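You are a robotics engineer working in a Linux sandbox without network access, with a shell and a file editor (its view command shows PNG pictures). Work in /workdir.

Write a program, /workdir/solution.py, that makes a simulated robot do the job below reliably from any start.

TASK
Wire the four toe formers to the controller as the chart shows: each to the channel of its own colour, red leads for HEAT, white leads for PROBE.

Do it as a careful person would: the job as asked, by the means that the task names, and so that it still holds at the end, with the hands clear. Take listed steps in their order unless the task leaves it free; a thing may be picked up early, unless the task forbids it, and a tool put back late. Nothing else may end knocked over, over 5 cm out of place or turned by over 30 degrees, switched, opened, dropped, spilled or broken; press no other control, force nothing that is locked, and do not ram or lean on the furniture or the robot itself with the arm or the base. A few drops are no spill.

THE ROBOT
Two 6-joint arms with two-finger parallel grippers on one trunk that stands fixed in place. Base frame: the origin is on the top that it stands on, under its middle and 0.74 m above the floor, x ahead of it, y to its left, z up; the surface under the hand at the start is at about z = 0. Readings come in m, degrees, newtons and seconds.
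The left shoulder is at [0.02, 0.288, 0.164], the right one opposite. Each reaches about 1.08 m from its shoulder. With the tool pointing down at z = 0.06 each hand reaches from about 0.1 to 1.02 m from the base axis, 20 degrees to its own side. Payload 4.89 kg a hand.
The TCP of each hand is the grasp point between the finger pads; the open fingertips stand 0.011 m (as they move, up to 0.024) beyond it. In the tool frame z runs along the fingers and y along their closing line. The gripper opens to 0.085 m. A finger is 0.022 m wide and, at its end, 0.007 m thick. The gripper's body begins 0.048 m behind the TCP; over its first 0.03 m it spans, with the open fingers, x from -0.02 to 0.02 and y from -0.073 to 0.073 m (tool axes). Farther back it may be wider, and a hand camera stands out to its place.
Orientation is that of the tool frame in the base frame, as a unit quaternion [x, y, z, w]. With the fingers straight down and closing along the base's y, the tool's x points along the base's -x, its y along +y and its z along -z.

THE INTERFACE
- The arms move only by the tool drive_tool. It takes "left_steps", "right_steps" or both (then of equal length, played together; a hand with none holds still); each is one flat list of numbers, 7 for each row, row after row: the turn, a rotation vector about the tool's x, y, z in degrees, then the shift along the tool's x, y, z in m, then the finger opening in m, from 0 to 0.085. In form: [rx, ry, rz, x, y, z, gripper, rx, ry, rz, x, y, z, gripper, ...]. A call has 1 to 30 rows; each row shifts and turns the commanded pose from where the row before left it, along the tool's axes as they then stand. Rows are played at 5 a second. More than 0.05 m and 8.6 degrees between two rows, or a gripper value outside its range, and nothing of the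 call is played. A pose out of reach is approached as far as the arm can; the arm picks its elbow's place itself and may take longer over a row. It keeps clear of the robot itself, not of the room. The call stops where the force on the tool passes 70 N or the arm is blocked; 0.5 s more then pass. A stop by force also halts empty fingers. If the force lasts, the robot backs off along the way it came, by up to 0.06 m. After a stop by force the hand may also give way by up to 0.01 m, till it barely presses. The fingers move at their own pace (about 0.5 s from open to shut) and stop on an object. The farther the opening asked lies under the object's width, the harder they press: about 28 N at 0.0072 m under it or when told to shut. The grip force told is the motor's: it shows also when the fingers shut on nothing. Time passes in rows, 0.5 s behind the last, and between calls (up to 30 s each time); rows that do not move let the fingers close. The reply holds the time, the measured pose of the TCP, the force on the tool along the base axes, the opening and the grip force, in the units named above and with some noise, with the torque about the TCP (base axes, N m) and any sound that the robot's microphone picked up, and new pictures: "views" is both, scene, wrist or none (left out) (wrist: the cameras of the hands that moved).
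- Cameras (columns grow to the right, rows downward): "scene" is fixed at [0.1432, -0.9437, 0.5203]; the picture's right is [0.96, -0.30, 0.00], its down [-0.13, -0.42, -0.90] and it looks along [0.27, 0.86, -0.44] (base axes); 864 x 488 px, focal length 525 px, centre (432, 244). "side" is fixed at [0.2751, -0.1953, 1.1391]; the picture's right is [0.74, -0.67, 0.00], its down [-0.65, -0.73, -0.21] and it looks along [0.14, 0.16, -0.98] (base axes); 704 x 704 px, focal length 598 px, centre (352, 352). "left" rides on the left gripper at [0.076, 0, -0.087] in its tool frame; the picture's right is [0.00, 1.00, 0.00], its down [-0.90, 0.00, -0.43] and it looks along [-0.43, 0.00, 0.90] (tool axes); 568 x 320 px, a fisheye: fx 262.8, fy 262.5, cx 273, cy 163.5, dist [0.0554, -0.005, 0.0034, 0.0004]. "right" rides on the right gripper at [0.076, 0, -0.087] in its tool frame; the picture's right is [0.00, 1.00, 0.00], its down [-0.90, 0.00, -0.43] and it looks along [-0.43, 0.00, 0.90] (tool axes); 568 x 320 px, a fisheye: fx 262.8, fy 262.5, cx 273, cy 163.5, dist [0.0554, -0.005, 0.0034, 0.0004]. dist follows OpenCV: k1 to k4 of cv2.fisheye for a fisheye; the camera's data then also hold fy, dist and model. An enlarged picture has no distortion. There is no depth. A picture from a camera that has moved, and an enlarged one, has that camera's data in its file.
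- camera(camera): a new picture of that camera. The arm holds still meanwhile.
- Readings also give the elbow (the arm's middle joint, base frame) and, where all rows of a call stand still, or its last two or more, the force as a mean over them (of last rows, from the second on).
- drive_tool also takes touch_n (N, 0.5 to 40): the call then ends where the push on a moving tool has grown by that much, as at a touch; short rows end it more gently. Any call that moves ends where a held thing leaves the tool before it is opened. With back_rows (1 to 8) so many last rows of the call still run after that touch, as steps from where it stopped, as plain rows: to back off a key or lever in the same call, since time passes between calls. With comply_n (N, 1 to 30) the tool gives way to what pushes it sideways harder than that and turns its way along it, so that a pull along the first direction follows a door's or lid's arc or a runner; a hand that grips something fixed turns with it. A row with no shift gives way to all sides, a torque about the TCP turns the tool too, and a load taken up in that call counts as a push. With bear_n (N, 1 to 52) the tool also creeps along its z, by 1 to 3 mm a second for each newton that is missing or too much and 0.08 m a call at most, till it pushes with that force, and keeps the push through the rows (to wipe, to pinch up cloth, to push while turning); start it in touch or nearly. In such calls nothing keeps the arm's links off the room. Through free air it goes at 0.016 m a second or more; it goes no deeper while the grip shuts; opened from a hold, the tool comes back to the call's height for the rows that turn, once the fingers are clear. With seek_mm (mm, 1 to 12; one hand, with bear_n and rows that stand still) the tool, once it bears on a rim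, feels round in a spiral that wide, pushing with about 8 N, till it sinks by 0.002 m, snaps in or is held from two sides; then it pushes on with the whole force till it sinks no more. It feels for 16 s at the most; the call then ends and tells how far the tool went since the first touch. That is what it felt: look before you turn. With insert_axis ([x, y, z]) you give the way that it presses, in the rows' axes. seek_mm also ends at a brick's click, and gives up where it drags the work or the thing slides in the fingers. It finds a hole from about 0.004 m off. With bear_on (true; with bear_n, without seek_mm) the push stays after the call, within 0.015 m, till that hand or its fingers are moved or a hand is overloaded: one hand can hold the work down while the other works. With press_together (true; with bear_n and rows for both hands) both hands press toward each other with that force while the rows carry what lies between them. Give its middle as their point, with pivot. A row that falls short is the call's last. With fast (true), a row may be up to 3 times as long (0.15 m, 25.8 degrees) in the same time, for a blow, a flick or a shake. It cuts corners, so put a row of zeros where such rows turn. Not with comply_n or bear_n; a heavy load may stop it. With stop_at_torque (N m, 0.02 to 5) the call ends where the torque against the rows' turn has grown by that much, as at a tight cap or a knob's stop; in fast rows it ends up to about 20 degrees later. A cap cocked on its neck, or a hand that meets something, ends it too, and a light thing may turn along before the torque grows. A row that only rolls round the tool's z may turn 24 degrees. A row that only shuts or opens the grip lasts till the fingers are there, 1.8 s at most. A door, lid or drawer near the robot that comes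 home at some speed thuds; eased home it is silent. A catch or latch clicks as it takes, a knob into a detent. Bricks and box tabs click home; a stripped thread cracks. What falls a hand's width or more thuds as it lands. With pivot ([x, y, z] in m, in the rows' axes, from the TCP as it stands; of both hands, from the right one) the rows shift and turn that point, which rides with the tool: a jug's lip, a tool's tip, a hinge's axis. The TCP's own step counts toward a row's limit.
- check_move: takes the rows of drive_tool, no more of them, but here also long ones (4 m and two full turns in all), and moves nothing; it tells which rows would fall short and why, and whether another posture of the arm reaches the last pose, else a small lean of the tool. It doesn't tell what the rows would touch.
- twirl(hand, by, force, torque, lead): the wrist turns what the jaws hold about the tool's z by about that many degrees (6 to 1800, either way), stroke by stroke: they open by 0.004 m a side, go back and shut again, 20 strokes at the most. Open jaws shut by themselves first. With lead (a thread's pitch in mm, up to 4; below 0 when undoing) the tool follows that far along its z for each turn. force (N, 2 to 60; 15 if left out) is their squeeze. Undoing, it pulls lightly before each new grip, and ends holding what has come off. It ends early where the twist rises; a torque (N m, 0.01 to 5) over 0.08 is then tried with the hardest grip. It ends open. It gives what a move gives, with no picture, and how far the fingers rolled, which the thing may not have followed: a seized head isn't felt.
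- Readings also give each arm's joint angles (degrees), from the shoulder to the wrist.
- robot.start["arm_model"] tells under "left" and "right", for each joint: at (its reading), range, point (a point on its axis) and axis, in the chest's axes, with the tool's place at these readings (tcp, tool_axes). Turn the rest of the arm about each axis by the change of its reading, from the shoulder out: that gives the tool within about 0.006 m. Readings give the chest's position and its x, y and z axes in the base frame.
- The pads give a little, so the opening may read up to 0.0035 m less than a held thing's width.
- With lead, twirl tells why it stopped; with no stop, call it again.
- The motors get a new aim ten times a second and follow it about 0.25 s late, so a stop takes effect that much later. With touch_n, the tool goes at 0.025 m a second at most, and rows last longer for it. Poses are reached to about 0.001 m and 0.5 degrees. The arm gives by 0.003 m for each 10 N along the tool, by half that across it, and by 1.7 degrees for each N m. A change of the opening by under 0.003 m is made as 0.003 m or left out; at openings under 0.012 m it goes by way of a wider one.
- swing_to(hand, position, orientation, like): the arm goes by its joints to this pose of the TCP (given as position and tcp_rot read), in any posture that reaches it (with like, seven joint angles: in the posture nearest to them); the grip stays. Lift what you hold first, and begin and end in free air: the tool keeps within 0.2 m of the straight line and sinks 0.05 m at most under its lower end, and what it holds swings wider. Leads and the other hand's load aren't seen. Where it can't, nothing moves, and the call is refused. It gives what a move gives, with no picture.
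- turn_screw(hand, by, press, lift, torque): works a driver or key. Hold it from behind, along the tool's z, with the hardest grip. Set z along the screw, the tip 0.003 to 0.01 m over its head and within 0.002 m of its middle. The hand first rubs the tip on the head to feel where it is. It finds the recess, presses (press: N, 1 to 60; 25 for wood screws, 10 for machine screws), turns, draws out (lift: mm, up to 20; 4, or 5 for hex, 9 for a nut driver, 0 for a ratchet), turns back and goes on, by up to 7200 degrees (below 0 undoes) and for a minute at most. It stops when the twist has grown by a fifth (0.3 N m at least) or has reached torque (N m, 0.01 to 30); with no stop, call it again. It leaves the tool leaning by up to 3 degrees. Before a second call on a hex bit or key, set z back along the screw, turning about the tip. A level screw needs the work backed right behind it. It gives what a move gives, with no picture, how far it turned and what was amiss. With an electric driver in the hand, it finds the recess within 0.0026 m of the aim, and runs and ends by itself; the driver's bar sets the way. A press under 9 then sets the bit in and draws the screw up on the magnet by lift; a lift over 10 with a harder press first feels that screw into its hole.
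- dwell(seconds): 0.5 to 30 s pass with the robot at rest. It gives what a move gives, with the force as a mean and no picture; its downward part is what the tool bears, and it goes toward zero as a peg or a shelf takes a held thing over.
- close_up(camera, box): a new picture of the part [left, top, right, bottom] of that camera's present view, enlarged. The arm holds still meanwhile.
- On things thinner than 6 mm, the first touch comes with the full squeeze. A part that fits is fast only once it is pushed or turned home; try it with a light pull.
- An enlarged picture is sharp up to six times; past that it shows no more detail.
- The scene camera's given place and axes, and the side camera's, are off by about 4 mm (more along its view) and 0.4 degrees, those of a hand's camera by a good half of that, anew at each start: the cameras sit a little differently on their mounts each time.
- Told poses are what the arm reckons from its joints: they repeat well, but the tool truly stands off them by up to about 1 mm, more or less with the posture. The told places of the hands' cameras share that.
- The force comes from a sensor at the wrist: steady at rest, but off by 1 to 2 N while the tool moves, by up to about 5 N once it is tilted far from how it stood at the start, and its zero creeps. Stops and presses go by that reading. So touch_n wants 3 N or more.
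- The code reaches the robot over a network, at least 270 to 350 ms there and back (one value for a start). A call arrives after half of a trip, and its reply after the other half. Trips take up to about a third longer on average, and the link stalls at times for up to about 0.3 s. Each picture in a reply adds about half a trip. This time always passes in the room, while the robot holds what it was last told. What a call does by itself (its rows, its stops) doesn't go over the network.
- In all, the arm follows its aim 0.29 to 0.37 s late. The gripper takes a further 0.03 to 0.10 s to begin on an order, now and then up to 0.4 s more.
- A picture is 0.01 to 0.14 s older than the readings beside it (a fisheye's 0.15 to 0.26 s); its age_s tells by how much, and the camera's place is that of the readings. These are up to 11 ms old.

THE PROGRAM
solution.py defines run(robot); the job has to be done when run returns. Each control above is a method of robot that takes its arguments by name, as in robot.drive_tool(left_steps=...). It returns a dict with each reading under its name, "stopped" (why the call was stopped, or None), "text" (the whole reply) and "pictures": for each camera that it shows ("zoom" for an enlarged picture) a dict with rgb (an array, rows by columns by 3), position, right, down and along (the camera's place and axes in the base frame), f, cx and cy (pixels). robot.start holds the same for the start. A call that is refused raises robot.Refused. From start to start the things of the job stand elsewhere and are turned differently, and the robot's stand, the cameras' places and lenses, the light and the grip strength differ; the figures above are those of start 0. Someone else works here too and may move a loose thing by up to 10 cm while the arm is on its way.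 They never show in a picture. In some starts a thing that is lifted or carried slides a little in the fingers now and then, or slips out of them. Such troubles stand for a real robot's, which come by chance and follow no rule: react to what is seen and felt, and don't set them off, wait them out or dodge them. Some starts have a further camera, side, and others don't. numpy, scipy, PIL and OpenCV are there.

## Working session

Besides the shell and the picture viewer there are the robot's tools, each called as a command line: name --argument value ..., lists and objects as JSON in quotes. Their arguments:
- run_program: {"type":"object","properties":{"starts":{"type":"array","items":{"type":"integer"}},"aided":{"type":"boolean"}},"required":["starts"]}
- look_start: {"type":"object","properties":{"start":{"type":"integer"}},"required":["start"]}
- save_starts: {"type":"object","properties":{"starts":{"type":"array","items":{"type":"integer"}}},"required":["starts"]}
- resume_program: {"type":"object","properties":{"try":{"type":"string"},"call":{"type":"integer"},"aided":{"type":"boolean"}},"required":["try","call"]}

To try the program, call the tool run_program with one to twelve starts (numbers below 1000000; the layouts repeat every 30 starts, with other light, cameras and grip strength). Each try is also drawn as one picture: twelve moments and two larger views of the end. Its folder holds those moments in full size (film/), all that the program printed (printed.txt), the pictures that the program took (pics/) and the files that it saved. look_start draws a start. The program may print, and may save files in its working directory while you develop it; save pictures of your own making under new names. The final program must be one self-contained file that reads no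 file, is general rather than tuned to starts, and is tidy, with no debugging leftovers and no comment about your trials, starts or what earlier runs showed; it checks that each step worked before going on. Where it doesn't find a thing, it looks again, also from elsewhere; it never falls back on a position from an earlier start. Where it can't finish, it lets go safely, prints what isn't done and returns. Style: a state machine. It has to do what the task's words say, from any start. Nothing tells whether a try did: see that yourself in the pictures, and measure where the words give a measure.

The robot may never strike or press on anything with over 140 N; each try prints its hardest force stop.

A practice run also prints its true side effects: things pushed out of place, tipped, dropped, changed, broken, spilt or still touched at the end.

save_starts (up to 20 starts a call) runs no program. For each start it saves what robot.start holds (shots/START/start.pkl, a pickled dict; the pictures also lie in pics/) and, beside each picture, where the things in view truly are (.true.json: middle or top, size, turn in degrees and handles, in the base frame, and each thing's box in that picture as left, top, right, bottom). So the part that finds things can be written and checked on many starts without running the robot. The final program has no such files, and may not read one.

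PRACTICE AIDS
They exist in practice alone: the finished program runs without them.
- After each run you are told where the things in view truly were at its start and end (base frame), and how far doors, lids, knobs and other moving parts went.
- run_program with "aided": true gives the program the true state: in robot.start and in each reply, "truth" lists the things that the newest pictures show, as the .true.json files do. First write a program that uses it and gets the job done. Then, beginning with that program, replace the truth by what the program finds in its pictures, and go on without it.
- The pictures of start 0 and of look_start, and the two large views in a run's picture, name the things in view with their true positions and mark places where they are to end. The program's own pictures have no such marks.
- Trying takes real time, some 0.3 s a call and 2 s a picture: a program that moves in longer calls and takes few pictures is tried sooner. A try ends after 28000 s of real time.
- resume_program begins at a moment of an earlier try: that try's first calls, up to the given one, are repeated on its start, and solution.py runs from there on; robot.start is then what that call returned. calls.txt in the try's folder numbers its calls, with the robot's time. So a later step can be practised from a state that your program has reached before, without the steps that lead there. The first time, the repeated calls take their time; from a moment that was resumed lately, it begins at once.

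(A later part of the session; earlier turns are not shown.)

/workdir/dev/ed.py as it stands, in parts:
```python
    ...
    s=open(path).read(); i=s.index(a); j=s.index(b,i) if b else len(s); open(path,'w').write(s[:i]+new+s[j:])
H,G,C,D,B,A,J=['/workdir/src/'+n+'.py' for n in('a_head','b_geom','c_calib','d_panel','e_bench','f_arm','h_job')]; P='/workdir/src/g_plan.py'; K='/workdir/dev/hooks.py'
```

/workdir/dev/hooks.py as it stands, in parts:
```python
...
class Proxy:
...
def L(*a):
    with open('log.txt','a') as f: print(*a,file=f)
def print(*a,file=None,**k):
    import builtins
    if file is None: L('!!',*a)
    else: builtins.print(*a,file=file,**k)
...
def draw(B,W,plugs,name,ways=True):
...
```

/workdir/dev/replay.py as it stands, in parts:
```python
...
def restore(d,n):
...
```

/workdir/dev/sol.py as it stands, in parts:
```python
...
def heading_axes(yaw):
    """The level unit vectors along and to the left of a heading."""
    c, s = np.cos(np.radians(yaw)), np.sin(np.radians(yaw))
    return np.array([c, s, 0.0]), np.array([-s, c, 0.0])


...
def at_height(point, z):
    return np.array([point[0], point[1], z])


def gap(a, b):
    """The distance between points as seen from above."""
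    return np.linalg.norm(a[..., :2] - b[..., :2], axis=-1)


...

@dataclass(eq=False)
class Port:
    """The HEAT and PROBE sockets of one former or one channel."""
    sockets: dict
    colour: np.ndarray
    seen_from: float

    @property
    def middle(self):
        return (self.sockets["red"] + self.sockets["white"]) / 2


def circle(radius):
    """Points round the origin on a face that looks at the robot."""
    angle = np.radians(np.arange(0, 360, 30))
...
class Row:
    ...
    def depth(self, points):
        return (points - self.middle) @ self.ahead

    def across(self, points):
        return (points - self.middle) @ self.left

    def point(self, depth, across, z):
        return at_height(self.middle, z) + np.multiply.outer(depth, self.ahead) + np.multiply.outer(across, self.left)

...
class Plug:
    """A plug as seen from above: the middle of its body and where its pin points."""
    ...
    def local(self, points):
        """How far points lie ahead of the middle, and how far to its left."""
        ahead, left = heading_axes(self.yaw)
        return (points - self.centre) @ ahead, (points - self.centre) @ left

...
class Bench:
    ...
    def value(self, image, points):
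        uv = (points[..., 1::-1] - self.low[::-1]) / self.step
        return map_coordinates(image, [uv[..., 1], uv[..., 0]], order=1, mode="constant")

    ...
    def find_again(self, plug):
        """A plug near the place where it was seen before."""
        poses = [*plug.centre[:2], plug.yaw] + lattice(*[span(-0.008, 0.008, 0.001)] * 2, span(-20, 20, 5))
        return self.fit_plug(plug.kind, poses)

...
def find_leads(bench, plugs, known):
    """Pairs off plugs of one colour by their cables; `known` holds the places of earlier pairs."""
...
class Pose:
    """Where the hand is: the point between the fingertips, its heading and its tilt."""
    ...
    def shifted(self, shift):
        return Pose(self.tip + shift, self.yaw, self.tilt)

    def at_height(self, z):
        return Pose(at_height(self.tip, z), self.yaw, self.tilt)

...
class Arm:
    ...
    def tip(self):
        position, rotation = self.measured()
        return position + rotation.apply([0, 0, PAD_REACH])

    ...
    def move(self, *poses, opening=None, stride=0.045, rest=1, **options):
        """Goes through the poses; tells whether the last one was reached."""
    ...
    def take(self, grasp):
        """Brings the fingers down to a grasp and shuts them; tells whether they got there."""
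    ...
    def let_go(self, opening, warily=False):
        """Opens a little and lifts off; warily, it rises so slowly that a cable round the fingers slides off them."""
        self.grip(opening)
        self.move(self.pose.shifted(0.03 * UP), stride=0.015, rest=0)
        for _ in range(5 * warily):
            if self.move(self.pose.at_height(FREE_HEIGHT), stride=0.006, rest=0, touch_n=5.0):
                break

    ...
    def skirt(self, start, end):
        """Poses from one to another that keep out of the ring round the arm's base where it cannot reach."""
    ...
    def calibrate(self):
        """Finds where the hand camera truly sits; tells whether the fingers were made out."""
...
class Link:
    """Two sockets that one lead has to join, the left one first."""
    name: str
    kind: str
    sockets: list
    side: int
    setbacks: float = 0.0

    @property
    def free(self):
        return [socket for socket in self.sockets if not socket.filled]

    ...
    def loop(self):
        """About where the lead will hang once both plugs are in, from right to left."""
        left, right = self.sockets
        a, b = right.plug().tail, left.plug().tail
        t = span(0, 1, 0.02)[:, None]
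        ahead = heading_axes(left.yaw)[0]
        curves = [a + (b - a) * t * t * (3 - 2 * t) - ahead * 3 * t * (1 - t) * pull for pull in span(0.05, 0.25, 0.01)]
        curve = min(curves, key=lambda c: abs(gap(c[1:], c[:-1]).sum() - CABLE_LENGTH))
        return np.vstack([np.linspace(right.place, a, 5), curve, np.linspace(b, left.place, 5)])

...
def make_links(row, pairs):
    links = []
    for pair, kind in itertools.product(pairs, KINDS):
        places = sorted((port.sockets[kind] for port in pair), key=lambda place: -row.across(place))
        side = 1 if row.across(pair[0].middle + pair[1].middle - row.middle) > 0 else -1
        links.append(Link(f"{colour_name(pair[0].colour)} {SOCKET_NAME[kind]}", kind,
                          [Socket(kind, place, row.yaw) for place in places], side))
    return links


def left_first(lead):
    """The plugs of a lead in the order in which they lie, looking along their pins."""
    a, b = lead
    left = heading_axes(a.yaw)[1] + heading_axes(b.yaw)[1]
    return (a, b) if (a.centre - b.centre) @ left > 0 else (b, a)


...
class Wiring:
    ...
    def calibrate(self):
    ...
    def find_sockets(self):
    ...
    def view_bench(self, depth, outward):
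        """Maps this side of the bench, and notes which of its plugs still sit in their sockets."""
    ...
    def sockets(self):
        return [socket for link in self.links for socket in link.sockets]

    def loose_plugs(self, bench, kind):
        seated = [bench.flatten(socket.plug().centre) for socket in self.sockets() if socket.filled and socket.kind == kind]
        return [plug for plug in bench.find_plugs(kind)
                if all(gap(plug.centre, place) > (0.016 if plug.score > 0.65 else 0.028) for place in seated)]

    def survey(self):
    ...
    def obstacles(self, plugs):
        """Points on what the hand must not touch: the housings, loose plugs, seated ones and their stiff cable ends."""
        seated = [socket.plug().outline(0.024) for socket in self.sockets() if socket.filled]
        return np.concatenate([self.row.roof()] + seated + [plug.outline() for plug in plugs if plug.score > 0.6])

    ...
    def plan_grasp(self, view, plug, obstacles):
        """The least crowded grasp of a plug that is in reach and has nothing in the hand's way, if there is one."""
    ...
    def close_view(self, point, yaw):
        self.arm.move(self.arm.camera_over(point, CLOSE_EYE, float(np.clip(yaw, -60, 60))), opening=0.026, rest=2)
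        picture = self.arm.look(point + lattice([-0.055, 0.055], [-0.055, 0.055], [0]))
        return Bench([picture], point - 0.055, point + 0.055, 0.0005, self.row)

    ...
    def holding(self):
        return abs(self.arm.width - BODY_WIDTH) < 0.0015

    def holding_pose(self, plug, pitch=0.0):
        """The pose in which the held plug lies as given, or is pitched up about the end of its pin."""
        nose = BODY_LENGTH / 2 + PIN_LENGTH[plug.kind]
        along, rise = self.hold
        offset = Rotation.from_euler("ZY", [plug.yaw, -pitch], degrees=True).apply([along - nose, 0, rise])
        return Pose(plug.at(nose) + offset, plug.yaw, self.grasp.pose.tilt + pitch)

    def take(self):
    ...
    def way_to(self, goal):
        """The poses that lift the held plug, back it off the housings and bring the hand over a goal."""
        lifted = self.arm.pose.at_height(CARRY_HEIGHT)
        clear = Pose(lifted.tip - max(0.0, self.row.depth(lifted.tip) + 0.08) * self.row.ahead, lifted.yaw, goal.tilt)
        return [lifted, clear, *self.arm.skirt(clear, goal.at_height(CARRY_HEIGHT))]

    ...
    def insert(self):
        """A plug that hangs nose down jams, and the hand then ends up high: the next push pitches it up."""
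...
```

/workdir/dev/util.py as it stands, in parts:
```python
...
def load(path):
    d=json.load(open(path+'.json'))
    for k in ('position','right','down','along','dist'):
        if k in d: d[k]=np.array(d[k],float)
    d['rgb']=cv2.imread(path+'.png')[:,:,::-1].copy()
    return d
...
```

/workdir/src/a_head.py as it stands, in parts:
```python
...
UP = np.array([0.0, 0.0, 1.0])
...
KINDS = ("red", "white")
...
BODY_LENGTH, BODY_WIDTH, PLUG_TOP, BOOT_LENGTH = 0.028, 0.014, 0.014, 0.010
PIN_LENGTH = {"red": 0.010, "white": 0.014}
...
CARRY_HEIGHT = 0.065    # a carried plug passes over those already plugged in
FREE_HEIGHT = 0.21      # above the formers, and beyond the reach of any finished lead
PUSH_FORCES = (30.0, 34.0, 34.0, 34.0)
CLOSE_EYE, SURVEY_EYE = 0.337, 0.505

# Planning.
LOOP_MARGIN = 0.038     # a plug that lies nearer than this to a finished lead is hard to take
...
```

View /workdir/v/a.png

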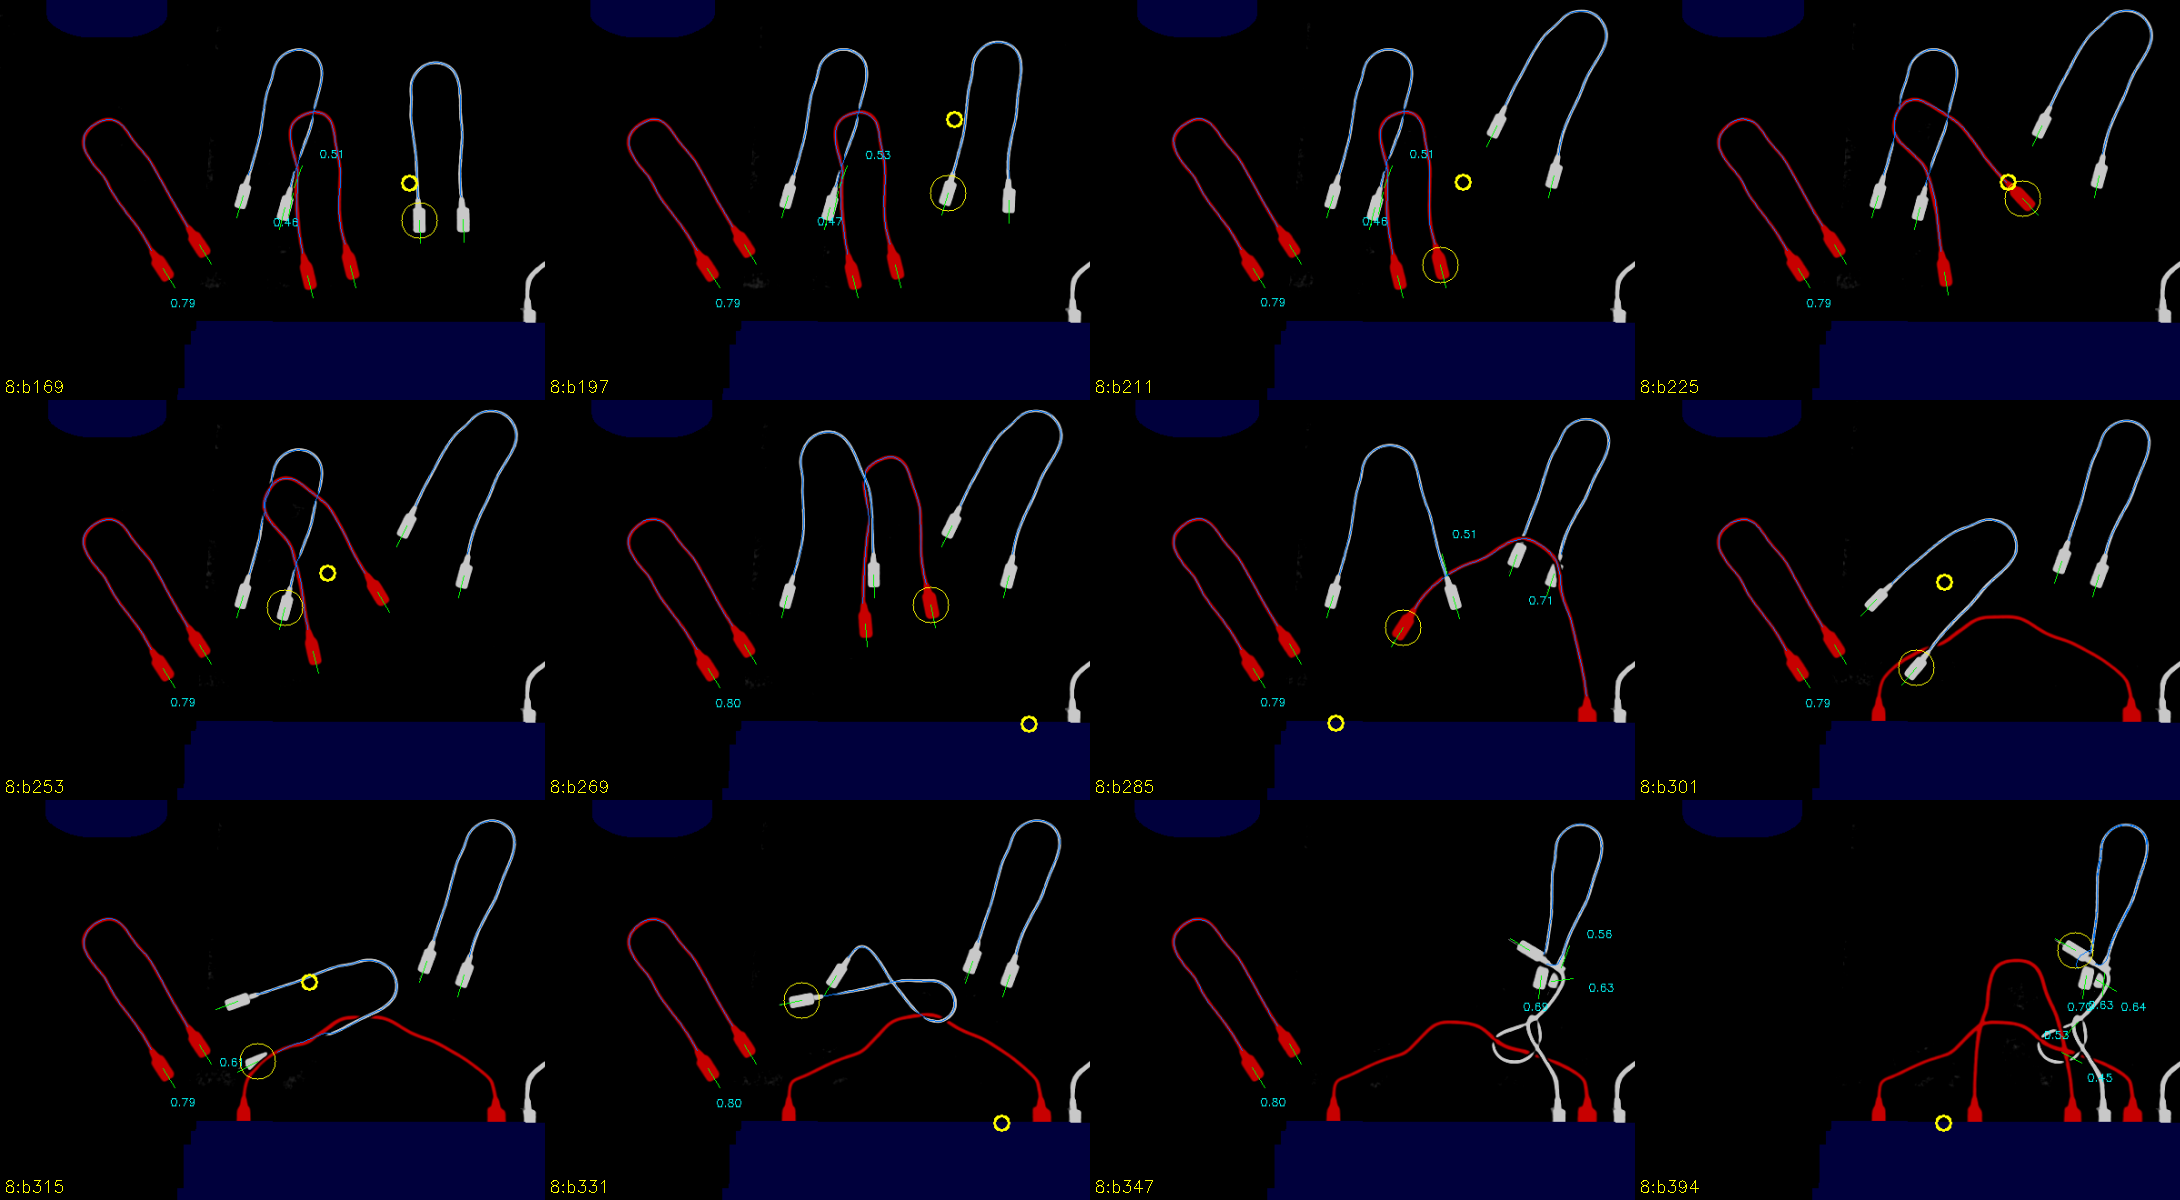

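```bash
cd /workdir && python3 dev/sh.py -s 360 -c 4 017:13:b17,b45,b61,b77 017:4:b17,b64,b80,b112 017:11:b254,b299,b315,b331 017:15:b212,b228,b260,b295 017:15:b311,b330 017:11:b121,b153
```

```text
(no output)
```

View /workdir/v/a.png

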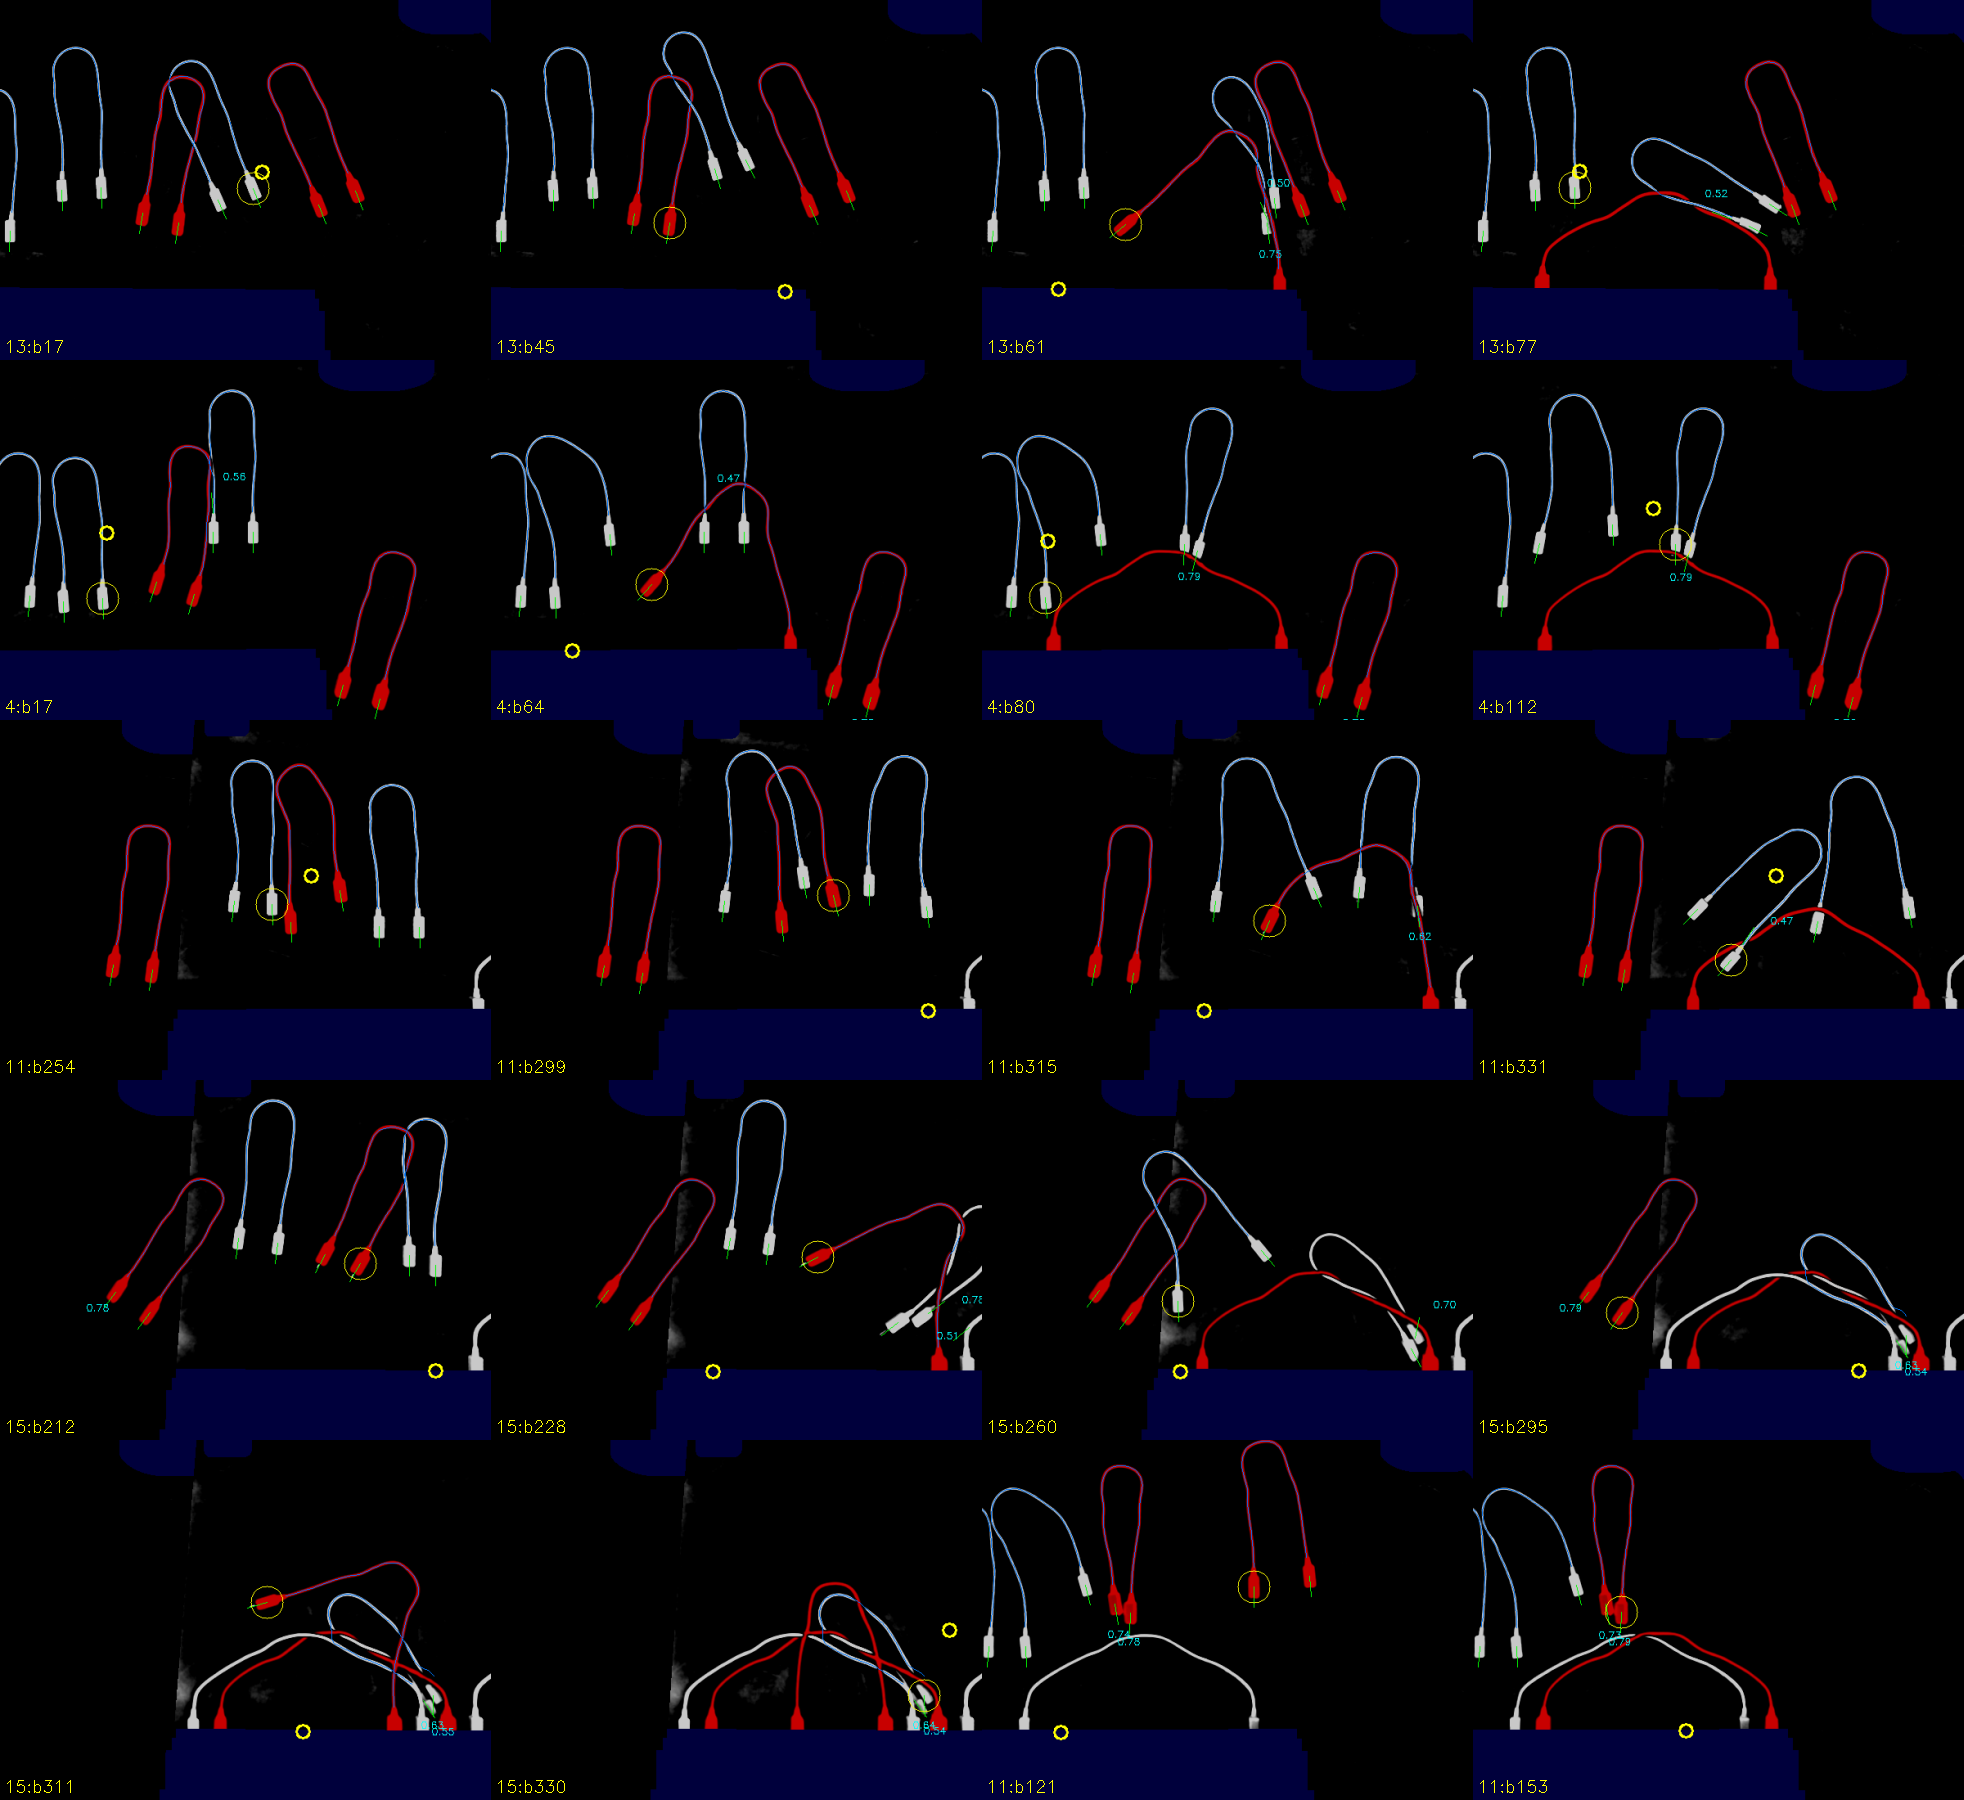

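```bash
cd /workdir && cat dev/t_plan.py dev/replay.py && ls runs | sed 's/_start.*//' | uniq -c | tail -8 && python3 -c "import mujoco" ; python3 -c "import numba"; which gcc g++ cc clang
```

```text
import sys; sys.path.insert(0,'/workdir/dev')
from replay import *
import replay as RP
Pl=RP.Planner
def full(self,order,leads):
    before=list(self.finished); jobs=list(order)+[(None,o) for o in leads if o not in dict(order).values()]; out=[]
    for n,(l,ld) in enumerate(jobs):
        due=next((m for m,(e,_) in enumerate(order[:n]) if e.covers(ld,RP.LOOP_MARGIN)),n); c,t,f=self.placement(ld,l,before,[p for _,x in order[:due] for p in x],[p for _,x in jobs[n+1:] for p in x]); out.append((l,ld,c,t,f))
        if l: before.append(l)
    return out
_f=Pl.follow; seen=[]
def follow(self,o,l): r=_f(self,o,l); seen.append((r[0],o,l)); return r
Pl.follow=follow
ims=[]
for spec in sys.argv[1:]:
    run,st=spec.split(':'); d=f'runs/{run}_start{st}'; done=set()
    for f in sorted(glob.glob(d+'/state_*')):
        D=pickle.load(open(f,'rb')); sd=D['w']['side']
        if sd in done: continue
        done.add(sd); W=restore(d,int(f[-7:-4])); seen.clear(); W.survey(); t=time.time(); W.choose(); t=time.time()-t
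        if not seen: continue
        _,o,l=min(seen,key=lambda x:x[0]); plan=full(W.planner,o,l)
        draw(W.bench,W,W.loose,'v/t.png'); im=cv2.imread('v/t.png'); B=W.bench
        px=lambda P:tuple(int(v) for v in ((np.array(P)[1::-1]-B.low[::-1])/B.step).round())
        for k in W.links:
            if k.side==sd: cv2.polylines(im,[np.array([px(q) for q in k.loop])],False,(110,70,0),1)
        cv2.circle(im,px(W.arm.base),285,(90,90,90))
        for n,(k,ld,c,t2,f) in enumerate(plan):
            for p,q in zip(ld,t2):
                if gap(p.centre,q)>0: cv2.arrowedLine(im,px(p.centre),px(q),(0,255,0),2)
            if k: cv2.putText(im,str(n+1),px(t2[f]+[-.02,0,0]),0,0.9,(0,255,255),2)
        builtins.print(st,sd,'%.1fs'%t,' '.join('%.1f'%c for k,_,c,_,_ in plan))
        im=cv2.resize(im[110:480,80:720],None,fx=.62,fy=.62,interpolation=cv2.INTER_AREA); cv2.putText(im,f'{st}:{sd}',(4,220),0,0.55,(0,255,255),1); ims.append(im)
ims+=[ims[0]*0]*(-len(ims)%4); cv2.imwrite('v/a.png',np.vstack([np.hstack(ims[i:i+4]) for i in range(0,len(ims),4)]))
"""replay.py [-d] RUN:START[:n1,n2]  offline survey+choose on saved pictures; -d draws to v/a.png"""
import sys,os,re,glob,pickle,time; sys.path.insert(0,'/workdir/dev'); os.chdir('/workdir')
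src=open('dev/sol.py').read()+open('dev/hooks.py').read(); exec(src)
import builtins, util
L=lambda *a:None
def zooms(d):
    calls=[int(re.match(r'\s*(\d+)',l).group(1)) for l in open(d+'/calls.txt') if 'close_up' in l]
    zs=sorted(glob.glob(d+'/pics/*_zoom.png'),key=lambda f:int(os.path.basename(f).split('_')[0]))
    return dict(zip(calls[len(calls)-len(zs):],zs))
def restore(d,n):
    D=pickle.load(open(d+'/state_%03d.pkl'%n,'rb'))
    class R: start=D['start']
    W=Wiring(R)
    for s in (1,-1): W.arms[s].__dict__.update(D['arms'][s])
    W.row=Row.__new__(Row); W.row.__dict__.update(D['row'])
    W.links=[Link(**{**l,'setbacks':0,'sockets':[Socket(**x) for x in l['sockets']]}) for l in D['links']]
    W.__dict__.update(D['w']); Z=zooms(d)
    def pic(c,yaw=0): return Picture(util.load(Z[c][:-4]),tool_rotation(yaw).apply(W.arm.eye_error))
    def vb(*a):
        cs=sorted(c for c in Z if c>n)[:2]; pics=[pic(c) for c in cs]; eye=pics[0].position*[1,1,0]
        W.bench=Bench(pics, eye - [0.22, 0.40, 0], eye + [0.31, 0.40, 0], 0.001, W.row)
    W.view_bench=vb; W.pic=pic; W.Z=Z
    return W
if __name__=='__main__':
    a=sys.argv[1:]; dr=a[0]=='-d'; a=a[dr:]; ims=[]
    for spec in a:
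        run,st,*ns=spec.split(':'); d=f'runs/{run}_start{st}'
        ns=[int(x) for x in ns[0].split(',')] if ns else sorted(int(f[-7:-4]) for f in glob.glob(d+'/state_*'))
        for n in ns:
            W=restore(d,n); t=time.time()
            if W.survey() is not State.CHOOSE: continue
            W.choose(); S=W.step
            builtins.print(st,n,'%.1fs'%(time.time()-t),len(W.leads),'leads',[round(p.score,2) for p in W.loose if p.score<0.75],describe(W) if S else '')
            if dr:
                draw(W.bench,W,W.loose,'v/t.png'); im=cv2.resize(cv2.imread('v/t.png')[40:480,100:700],None,fx=.68,fy=.68,interpolation=cv2.INTER_AREA); cv2.putText(im,f'{st}:{n}',(4,290),0,0.55,(0,255,255),1); ims.append(im)
    if dr:
        ims+=[ims[0]*0]*(-len(ims)%4); cv2.imwrite('v/a.png',np.vstack([np.hstack(ims[i:i+4]) for i in range(0,len(ims),4)]))
      6 010
      3 011
      1 012
      1 013
     12 014
      1 015
      1 016
     12 017Traceback (most recent call last):
  File "<string>", line 1, in <module>
    import numba
ModuleNotFoundError: No module named 'numba'
which: no gcc in (/usr/local/sbin:/usr/local/bin:/usr/sbin:/usr/bin:/sbin:/bin)
which: no g++ in (/usr/local/sbin:/usr/local/bin:/usr/sbin:/usr/bin:/sbin:/bin)
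which: no cc in (/usr/local/sbin:/usr/local/bin:/usr/sbin:/usr/bin:/sbin:/bin)
which: no clang in (/usr/local/sbin:/usr/local/bin:/usr/sbin:/usr/bin:/sbin:/bin)
```

```bash
cd /workdir && python3 -c "import mujoco; print(mujoco.__version__)"; cat > dev/t_cross.py <<'E'
import sys; sys.path.insert(0,'/workdir/dev')
from replay import *
def crossings(B,a,b):
    P,Q=a[0].cable,b[0].cable; out=[]
    for i in range(len(P)-1):
        r=P[i+1]-P[i]; s=Q[1:]-Q[:-1]; den=r[0]*s[:,1]-r[1]*s[:,0]+1e-12; d=Q[:-1]-P[i]
        t=(d[:,0]*s[:,1]-d[:,1]*s[:,0])/den; u=(d[:,0]*r[1]-d[:,1]*r[0])/den
        for j in np.nonzero((t>=0)&(t<1)&(u>=0)&(u<1))[0]:
            x=P[i]+t[j]*r
            def lo(C,k,kind):
                seg=C[max(0,k-4):k+6]; pts=np.concatenate([np.linspace(p,q,4) for p,q in zip(seg,seg[1:])]); return B.value(B.maps[kind],pts).min()
            out.append((i*4,j*4,lo(P,i,a[0].kind),lo(Q,j,b[0].kind)))
    return out
seen=set()
for d in sorted(glob.glob('runs/01[047]_start*')+glob.glob('runs/00[89]_start*'),reverse=True):
    st=int(d.split('start')[1]); done=set()
    for f in sorted(glob.glob(d+'/state_*')):
        D=pickle.load(open(f,'rb')); sd=D['w']['side']
        if (st%30,sd) in seen: continue
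        try: W=restore(d,int(f[-7:-4])); W.survey()
        except Exception as e: continue
        seen.add((st%30,sd))
        Ls=sorted([l for l in W.leads if sd*W.row.across(l[0].centre)>-0.12 and min(p.score for p in l)>.6],key=lambda l:sd*W.row.across(l[0].centre))
        txt=[]
        for (i,a),(j,b) in itertools.combinations(enumerate(Ls),2):
            c=crossings(W.bench,a,b)
            if c: txt.append('%s%d-%s%d '%(a[0].kind[0],sd*W.row.across(a[0].centre+a[1].centre-W.row.middle)*50,b[0].kind[0],sd*W.row.across(b[0].centre+b[1].centre-W.row.middle)*50)+' '.join('(%d,%d %.1f %.1f)'%x for x in c))
        builtins.print(st,sd,len(Ls),' | '.join(txt))
E
python3 dev/t_cross.py | sort -n
```

```text
3.10.0
0 -1 4 w22-r22 (12,228 0.0 1.0) (284,168 0.0 1.0)
0 1 5 
1 -1 4 
1 1 5 
2 -1 4 
2 1 5 r27-w24 (28,184 0.9 0.0)
3 -1 4 
3 1 5 r7-w14 (32,184 0.0 1.0)
4 -1 4 w25-r39 (224,176 0.0 0.9) (272,112 1.0 0.0)
4 1 5 r16-w23 (132,272 1.0 0.0) (136,268 1.0 0.0)
5 -1 4 w5-r15 (200,252 0.0 0.9)
5 1 5 w26-r37 (80,124 1.0 0.0) (120,172 1.0 0.0) (216,228 1.0 0.0) (284,56 1.0 0.0)
6 -1 4 r16-w24 (76,8 0.9 0.0) (216,72 0.9 0.0)
6 1 5 
7 -1 3 
7 1 5 r15-w27 (68,116 1.0 0.0) (100,148 0.0 1.0)
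8 -1 4 r18-w25 (100,24 0.9 0.0) (172,84 1.0 0.0)
8 1 5 
9 -1 4 
9 1 5 w4-r14 (92,252 1.0 0.0) (176,184 0.0 1.0)
10 -1 4 w5-r17 (68,264 0.0 1.0) (180,168 1.0 0.0)
10 1 5 
11 -1 4 
11 1 5 
12 -1 4 
12 1 5 
13 -1 4 r14-w24 (80,28 0.9 0.0) (132,268 1.0 0.0) (156,248 1.0 0.0) (236,64 0.0 1.0)
13 1 5 r14-w23 (72,48 0.0 1.0) (188,132 1.0 0.0)
14 -1 4 
14 1 5 r16-r21 (104,320 0.9 1.0) (156,272 1.0 1.0) (228,28 1.0 1.0)
15 -1 4 w3-r13 (72,236 1.0 0.0) (124,176 0.0 0.9)
15 1 5 r13-w14 (56,168 0.0 0.9)
16 -1 4 
16 1 5 
17 -1 4 r16-w24 (112,40 1.0 0.0) (156,80 1.0 0.0)
17 1 5 r15-w24 (64,4 0.0 0.9) (232,64 0.0 0.0)
```

```bash
cd /workdir && ls shots | head -30 | tr '\n' ' '; ls shots/1 shots/1/pics; cat > dev/t_ext.py <<'E'
import sys; sys.path.insert(0,'/workdir/dev')
import pickle,cv2,numpy as np
ims=[]
for st in sys.argv[1:]:
    S=pickle.load(open(f'/workdir/shots/{st}/start.pkl','rb'))
    xs=np.arange(-0.3,0.9,0.003); ys=np.arange(1.2,-1.2,-0.003)
    G=np.stack(list(np.meshgrid(xs[::-1],ys,indexing='ij'))+[np.zeros((len(xs),len(ys)))],-1)
    out=np.zeros(G.shape,np.uint8)
    for cam in ('left','right','scene','side'):
        if cam not in S['pictures']: continue
        p=S['pictures'][cam]; q=(G-np.array(p['position']))@np.array([p['right'],p['down'],p['along']]).T
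        ok=q[...,2]>0.01; f=q[...,:2]/np.maximum(q[...,2:],.01)
        if cam in('left','right'):
            r=np.linalg.norm(f,axis=-1,keepdims=True)+1e-9; a=np.arctan(r); f=f/r*a*np.polyval([*p['dist'][::-1],1.0],a**2)
        uv=(f*p['f']+[p['cx'],p['cy']]).astype(np.float32); h,w=p['rgb'].shape[:2]
        ok&=(uv[...,0]>0)&(uv[...,0]<w-1)&(uv[...,1]>0)&(uv[...,1]<h-1)
        im=cv2.remap(p['rgb'],uv[...,0],uv[...,1],cv2.INTER_LINEAR); out[ok]=im[ok]
    for y in (-.9,-.6,0,.6,.9): cv2.line(out,(int((1.2-y)/.003),0),(int((1.2-y)/.003),400),(255,255,0),1)
    for x in (0,.3,.6): cv2.line(out,(0,int((.9-x)/.003)),(800,int((.9-x)/.003)),(255,255,0),1)
    cv2.putText(out,st,(5,20),0,.7,(0,255,255),2); ims.append(out[...,::-1])
cv2.imwrite('/workdir/v/a.png',np.vstack([np.hstack(ims[i:i+2]) for i in range(0,len(ims),2)]))
E
python3 dev/t_ext.py 0 1 2 3 7 13
```

```text
0 1 10 11 12 13 14 15 16 17 18 19 2 3 4 5 6 7 8 9 shots/1:
pics
start.pkl

shots/1/pics:
000_left.json
000_left.png
000_left.true.json
000_right.json
000_right.png
000_right.true.json
000_scene.json
000_scene.png
000_scene.true.json
000_side.json
000_side.png
000_side.true.json
```

View /workdir/v/a.png

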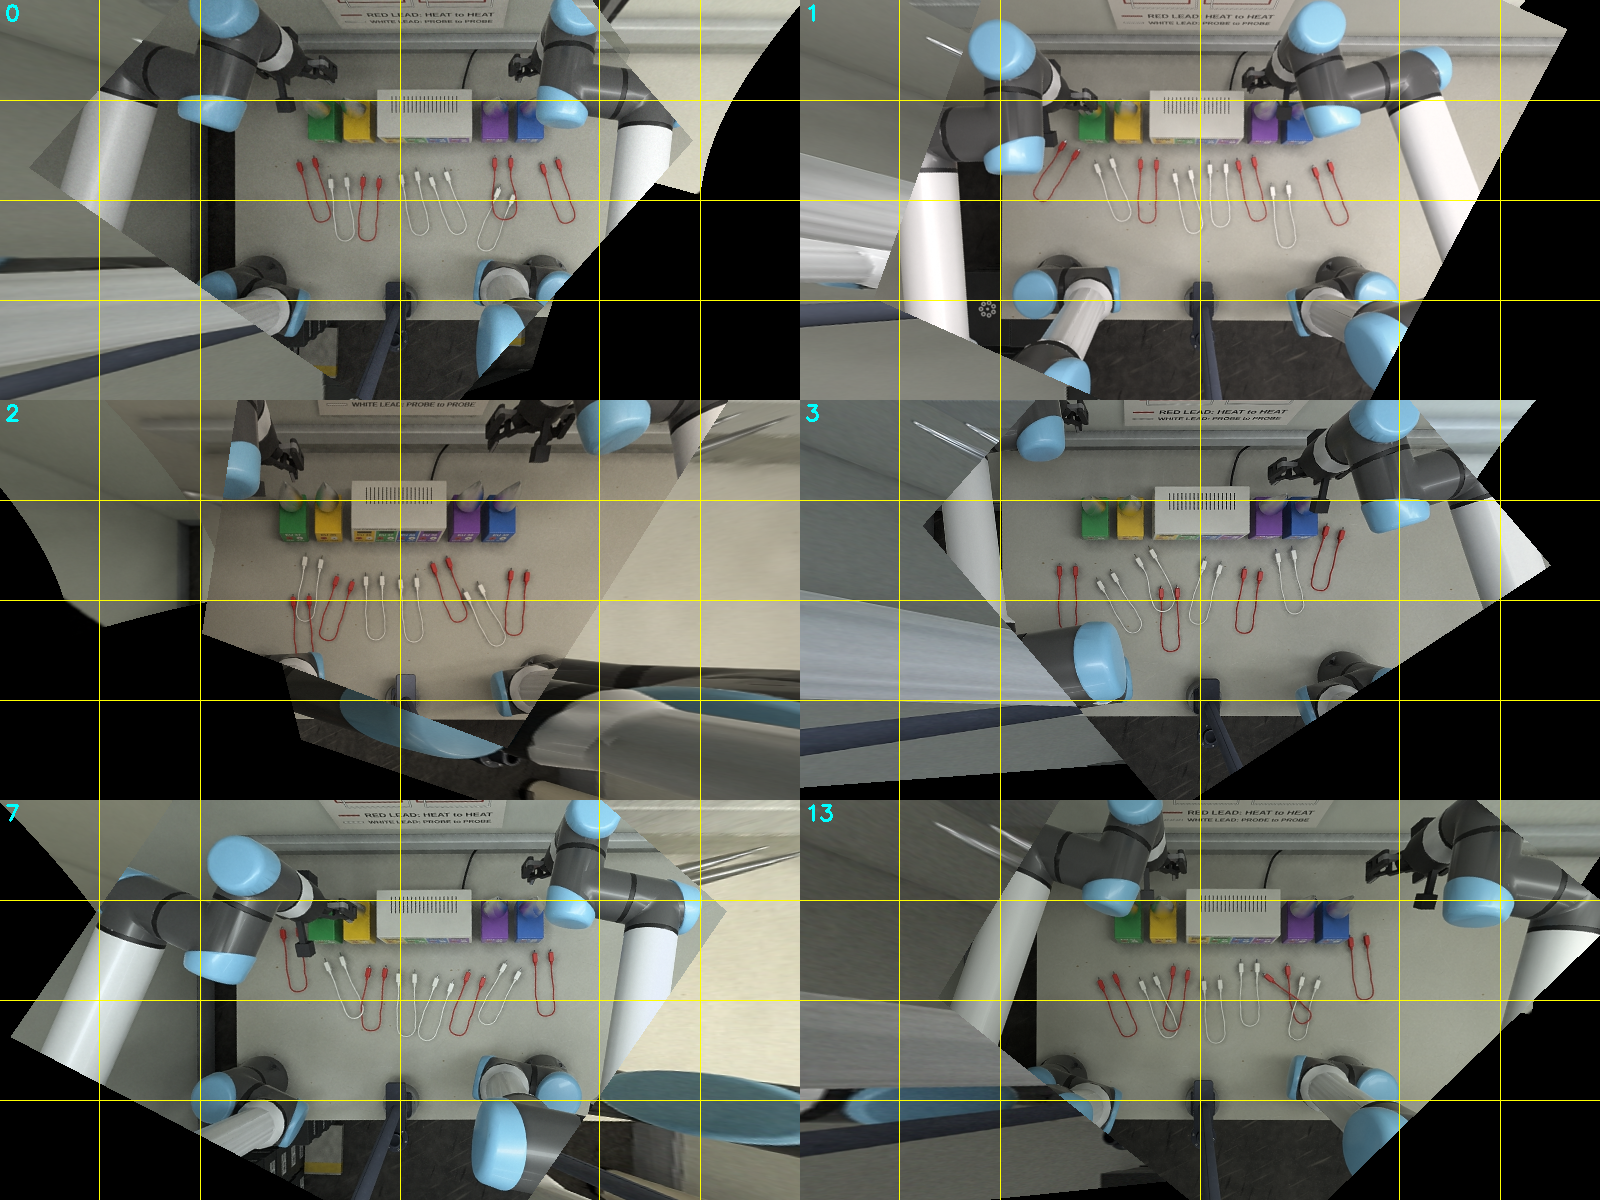

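```bash
cd /workdir && cp -r src src_v3 && cp dev/hooks.py dev/hooks_v3.py && cat dev/ed.py dev/build.sh && python3 - <<'E'
import re
s=open('src/a_head.py').read()
i=s.index('# Planning.')
s=s[:i]+'''# Planning. Places are given as (depth, across) from the middle of the row of sockets.
LANE_HEADS = {-1: [(-0.07, -0.50), (-0.01, -0.50), (0.05, -0.50), (0.11, -0.50)],       # where each arm lays leads aside
              1: [(-0.07, -0.13), (-0.13, -0.13), (-0.19, -0.13), (-0.25, -0.13)]}
WORK_AREA = (-0.06, 0.36)   # from and to how far outward the bench must be bare while a side is wired
MAX_SETBACKS = 12       # for one piece of work, before the other work goes first
MAX_TURNS = 6           # the arms work in turns
'''
s=s.replace('PUSH_FORCES =','HOIST_HEIGHT = 0.44     # a lead that is held by one plug hangs free of everything\nPUSH_FORCES =')
open('src/a_head.py','w').write(s)
s=open('src/g_plan.py').read()
i=s.index('def left_first')
s=s[:i]+'''@dataclass
class Step:
    """A plug to be taken, and the socket that it goes into; without one, its lead is laid aside."""
    plug: Plug
    link: Link = None
    socket: Socket = None


def laying_way(head, heading, length):
    """Places for a held plug that set its hanging mate down and then lay the cable along a heading, up to `head`."""
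    ahead = heading_axes(heading)[0]
    shares, heights = (1.0, 1.0, 0.8, 0.5, 0.2, 0.0), (HOIST_HEIGHT, 0.38, 0.31, 0.21, 0.11, CARRY_HEIGHT)
    return [at_height(head - share * length * ahead, z) for share, z in zip(shares, heights)]
'''
s=s.replace('"""Two sockets that one lead has to join, the left one first."""','"""Two sockets that one lead has to join, the former\'s first."""')
s=s.replace('''        left, right = self.sockets
''','''        left, right = self.sockets[::self.side]
''')
s=s.replace('''        places = sorted((port.sockets[kind] for port in pair), key=lambda place: -row.across(place))
        side = 1 if row.across(pair[0].middle + pair[1].middle - row.middle) > 0 else -1
''','''        side = 1 if row.across(pair[0].middle + pair[1].middle - row.middle) > 0 else -1
        places = sorted((port.sockets[kind] for port in pair), key=lambda place: -side * row.across(place))
''').replace("    return links\n","    return sorted(links, key=lambda link: -link.width)\n")
open('src/g_plan.py','w').write(s)
E
cp src/h_job.py dev/h_keep.py
cat > dev/exp1.py <<'E'

# ---- experiment: hoist, lay aside, install
class Exp(Wiring):
    def troubles_at(self,p): return sum(gap(p,q)<0.01 for q in self.troubles)
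    def scan(self,depth,out):
        self.view_bench(depth,out); self.loose,self.leads=[],[]
        for kind in KINDS:
            plugs=self.loose_plugs(self.bench,kind)[:9]; self.loose+=plugs
            self.leads+=find_leads(self.bench,plugs,[])
        self.step=None; draw(self.bench,self,self.loose,'b_%03d.png'%self.robot.n)
        L('scan',self.robot.n,[(p.kind[0],int(self.row.across(p.centre)*1e3),int(-self.row.depth(p.centre)*1e3),int(p.yaw)) for p in self.loose if p.score>.6])
    def get(self,plugs,link=None):
        for plug in plugs:
            self.step=Step(plug,link,link.free[0] if link else None); self.planner=self
            view=self.close_view(plug.centre,plug.yaw); p=view.find_again(plug); self.step.plug=p
            others=[o for k in KINDS for o in self.loose_plugs(view,k) if gap(o.centre,p.centre)>0.01]
            self.grasp=self.plan_grasp(view,p,self.obstacles(others))
            if not self.grasp: L('no grasp'); continue
            if self.arm.take(self.grasp) and self.holding():
                self.hold=p.local(self.arm.tip)[0],self.arm.tip[2]-p.centre[2]; return True
            L('grasp failed'); self.arm.let_go(0.022)
        return False
    def hoist(self):
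        arm=self.arm; here=arm.pose
        top=Pose(self.row.point(min(self.row.depth(here.tip),-0.16),self.row.across(here.tip),HOIST_HEIGHT),0.0,here.tilt)
        way=arm.skirt(here.at_height(0.05),top)
        ok=arm.move(here.at_height(0.05),*way,stride=0.025,rest=3); L('hoist',ok)
        self.robot.camera(camera='scene')
    def fly(self,places,yaw):
        arm=self.arm; poses=[self.holding_pose(Plug('red',p,yaw)) for p in places]
        ok=arm.move(*arm.skirt(arm.pose,poses[0]),poses[0],stride=0.03,rest=5); L('fly',ok)
        self.robot.camera(camera='scene')
        ok=arm.move(*poses[1:],stride=0.02,rest=0); L('lay',ok)
    def aside(self,lane):
        self.hoist(); head=self.row.point(*lane,PLUG_TOP/2)
        self.fly(laying_way(head,90,0.22),90)
        goal=self.holding_pose(Plug('red',head,90)); self.arm.move(goal.shifted(.017*UP),rest=0)
        self.arm.move(goal,stride=0.004,touch_n=3.0); self.arm.let_go(0.022)
    def install(self,link):
        s=link.sockets[0]; self.hoist()
        head=self.row.point(-0.10,self.row.across(s.place),0)
        self.fly(laying_way(head,90*self.side,0.21),0)
        self.finish_plug(s)
    def finish_plug(self,s):
        so=self.holding_pose(s.plug(PIN_LENGTH[s.kind]+0.014))
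        self.arm.move(so.shifted(0.015*UP),so,stride=0.025,rest=2)
        st=self.insert(); L(st); self.arm.let_go(0.019)
def run(robot):
    P=Proxy(robot); W=Exp(P); W.calibrate(); W.find_sockets(); W.side=-1; row=W.row
    W.arms[1].move(Pose(np.array([0.38,0.46,0.40])))
    hand=1 if int(robot.start['right_position'][0]*1e4)%2 else -1; L('HAND','outer' if hand>0 else 'inner')
    out=lambda p:W.side*row.across(p.centre)
    def cands(kind):
        ls=sorted([l for l in W.leads if l[0].kind==kind and 0.0<(out(l[0])+out(l[1]))/2<0.34],key=lambda l:out(l[0]))
        return [p for l in ls for p in sorted(l,key=lambda p:-hand*out(p))] or [p for p in W.loose if p.kind==kind and 0<out(p)<.34]
    for lane in LANE_HEADS[-1][::2]:
        W.scan(-0.175,0.22)
        if W.get(cands('white')): W.aside(lane)
    W.scan(-0.08,0.60)
    heads=[p for p in W.loose if p.kind=='white' and abs(out(p)-.5)<.05]
    W.scan(-0.175,0.22)
    for link in [l for l in W.links if l.side==-1 and l.width>.2][::1]: pass
    for kind in KINDS:
        link=next(l for l in W.links if l.side==-1 and l.width>.2 and l.kind==kind)
        if not W.get(cands('red') if kind=='red' else heads,link): break
        W.install(link); W.scan(-0.175,0.17)
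        if not W.get([p for p in W.loose if p.kind==kind and p.score>.6 and -0.03<out(p)<0.25],link): break
        s=link.free[0]; W.arm.move(*W.way_to(W.holding_pose(Plug(kind,row.point(-0.1,row.across(s.place),0),row.yaw))),stride=.025,rest=0)
        W.finish_plug(s)
    W.scan(-0.175,0.22); L('END',P.n)
E
dev/build.sh; cat dev/sol.py dev/hooks.py dev/exp1.py > solution.py; python3 -c "import solution"; python3 - <<'E'
import pickle
for s in range(20): print(s,int(pickle.load(open(f'/workdir/shots/{s}/start.pkl','rb'))['right_position'][0]*1e4)%2,end=' | ')
E
```

```text
def sub(path, old, new, count=1):
    s=open(path).read(); assert s.count(old)>=1, (path, old[:60]); open(path,'w').write(s.replace(old,new,count))
def between(path, a, b, new):
    s=open(path).read(); i=s.index(a); j=s.index(b,i) if b else len(s); open(path,'w').write(s[:i]+new+s[j:])
H,G,C,D,B,A,J=['/workdir/src/'+n+'.py' for n in('a_head','b_geom','c_calib','d_panel','e_bench','f_arm','h_job')]; P='/workdir/src/g_plan.py'; K='/workdir/dev/hooks.py'
#!/bin/bash
cd /workdir; cat src/[a-y]_*.py > dev/sol.py
0 1 | 1 0 | 2 0 | 3 0 | 4 1 | 5 0 | 6 0 | 7 1 | 8 1 | 9 1 | 10 1 | 11 0 | 12 1 | 13 0 | 14 0 | 15 1 | 16 0 | 17 1 | 18 1 | 19 0 | 
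```

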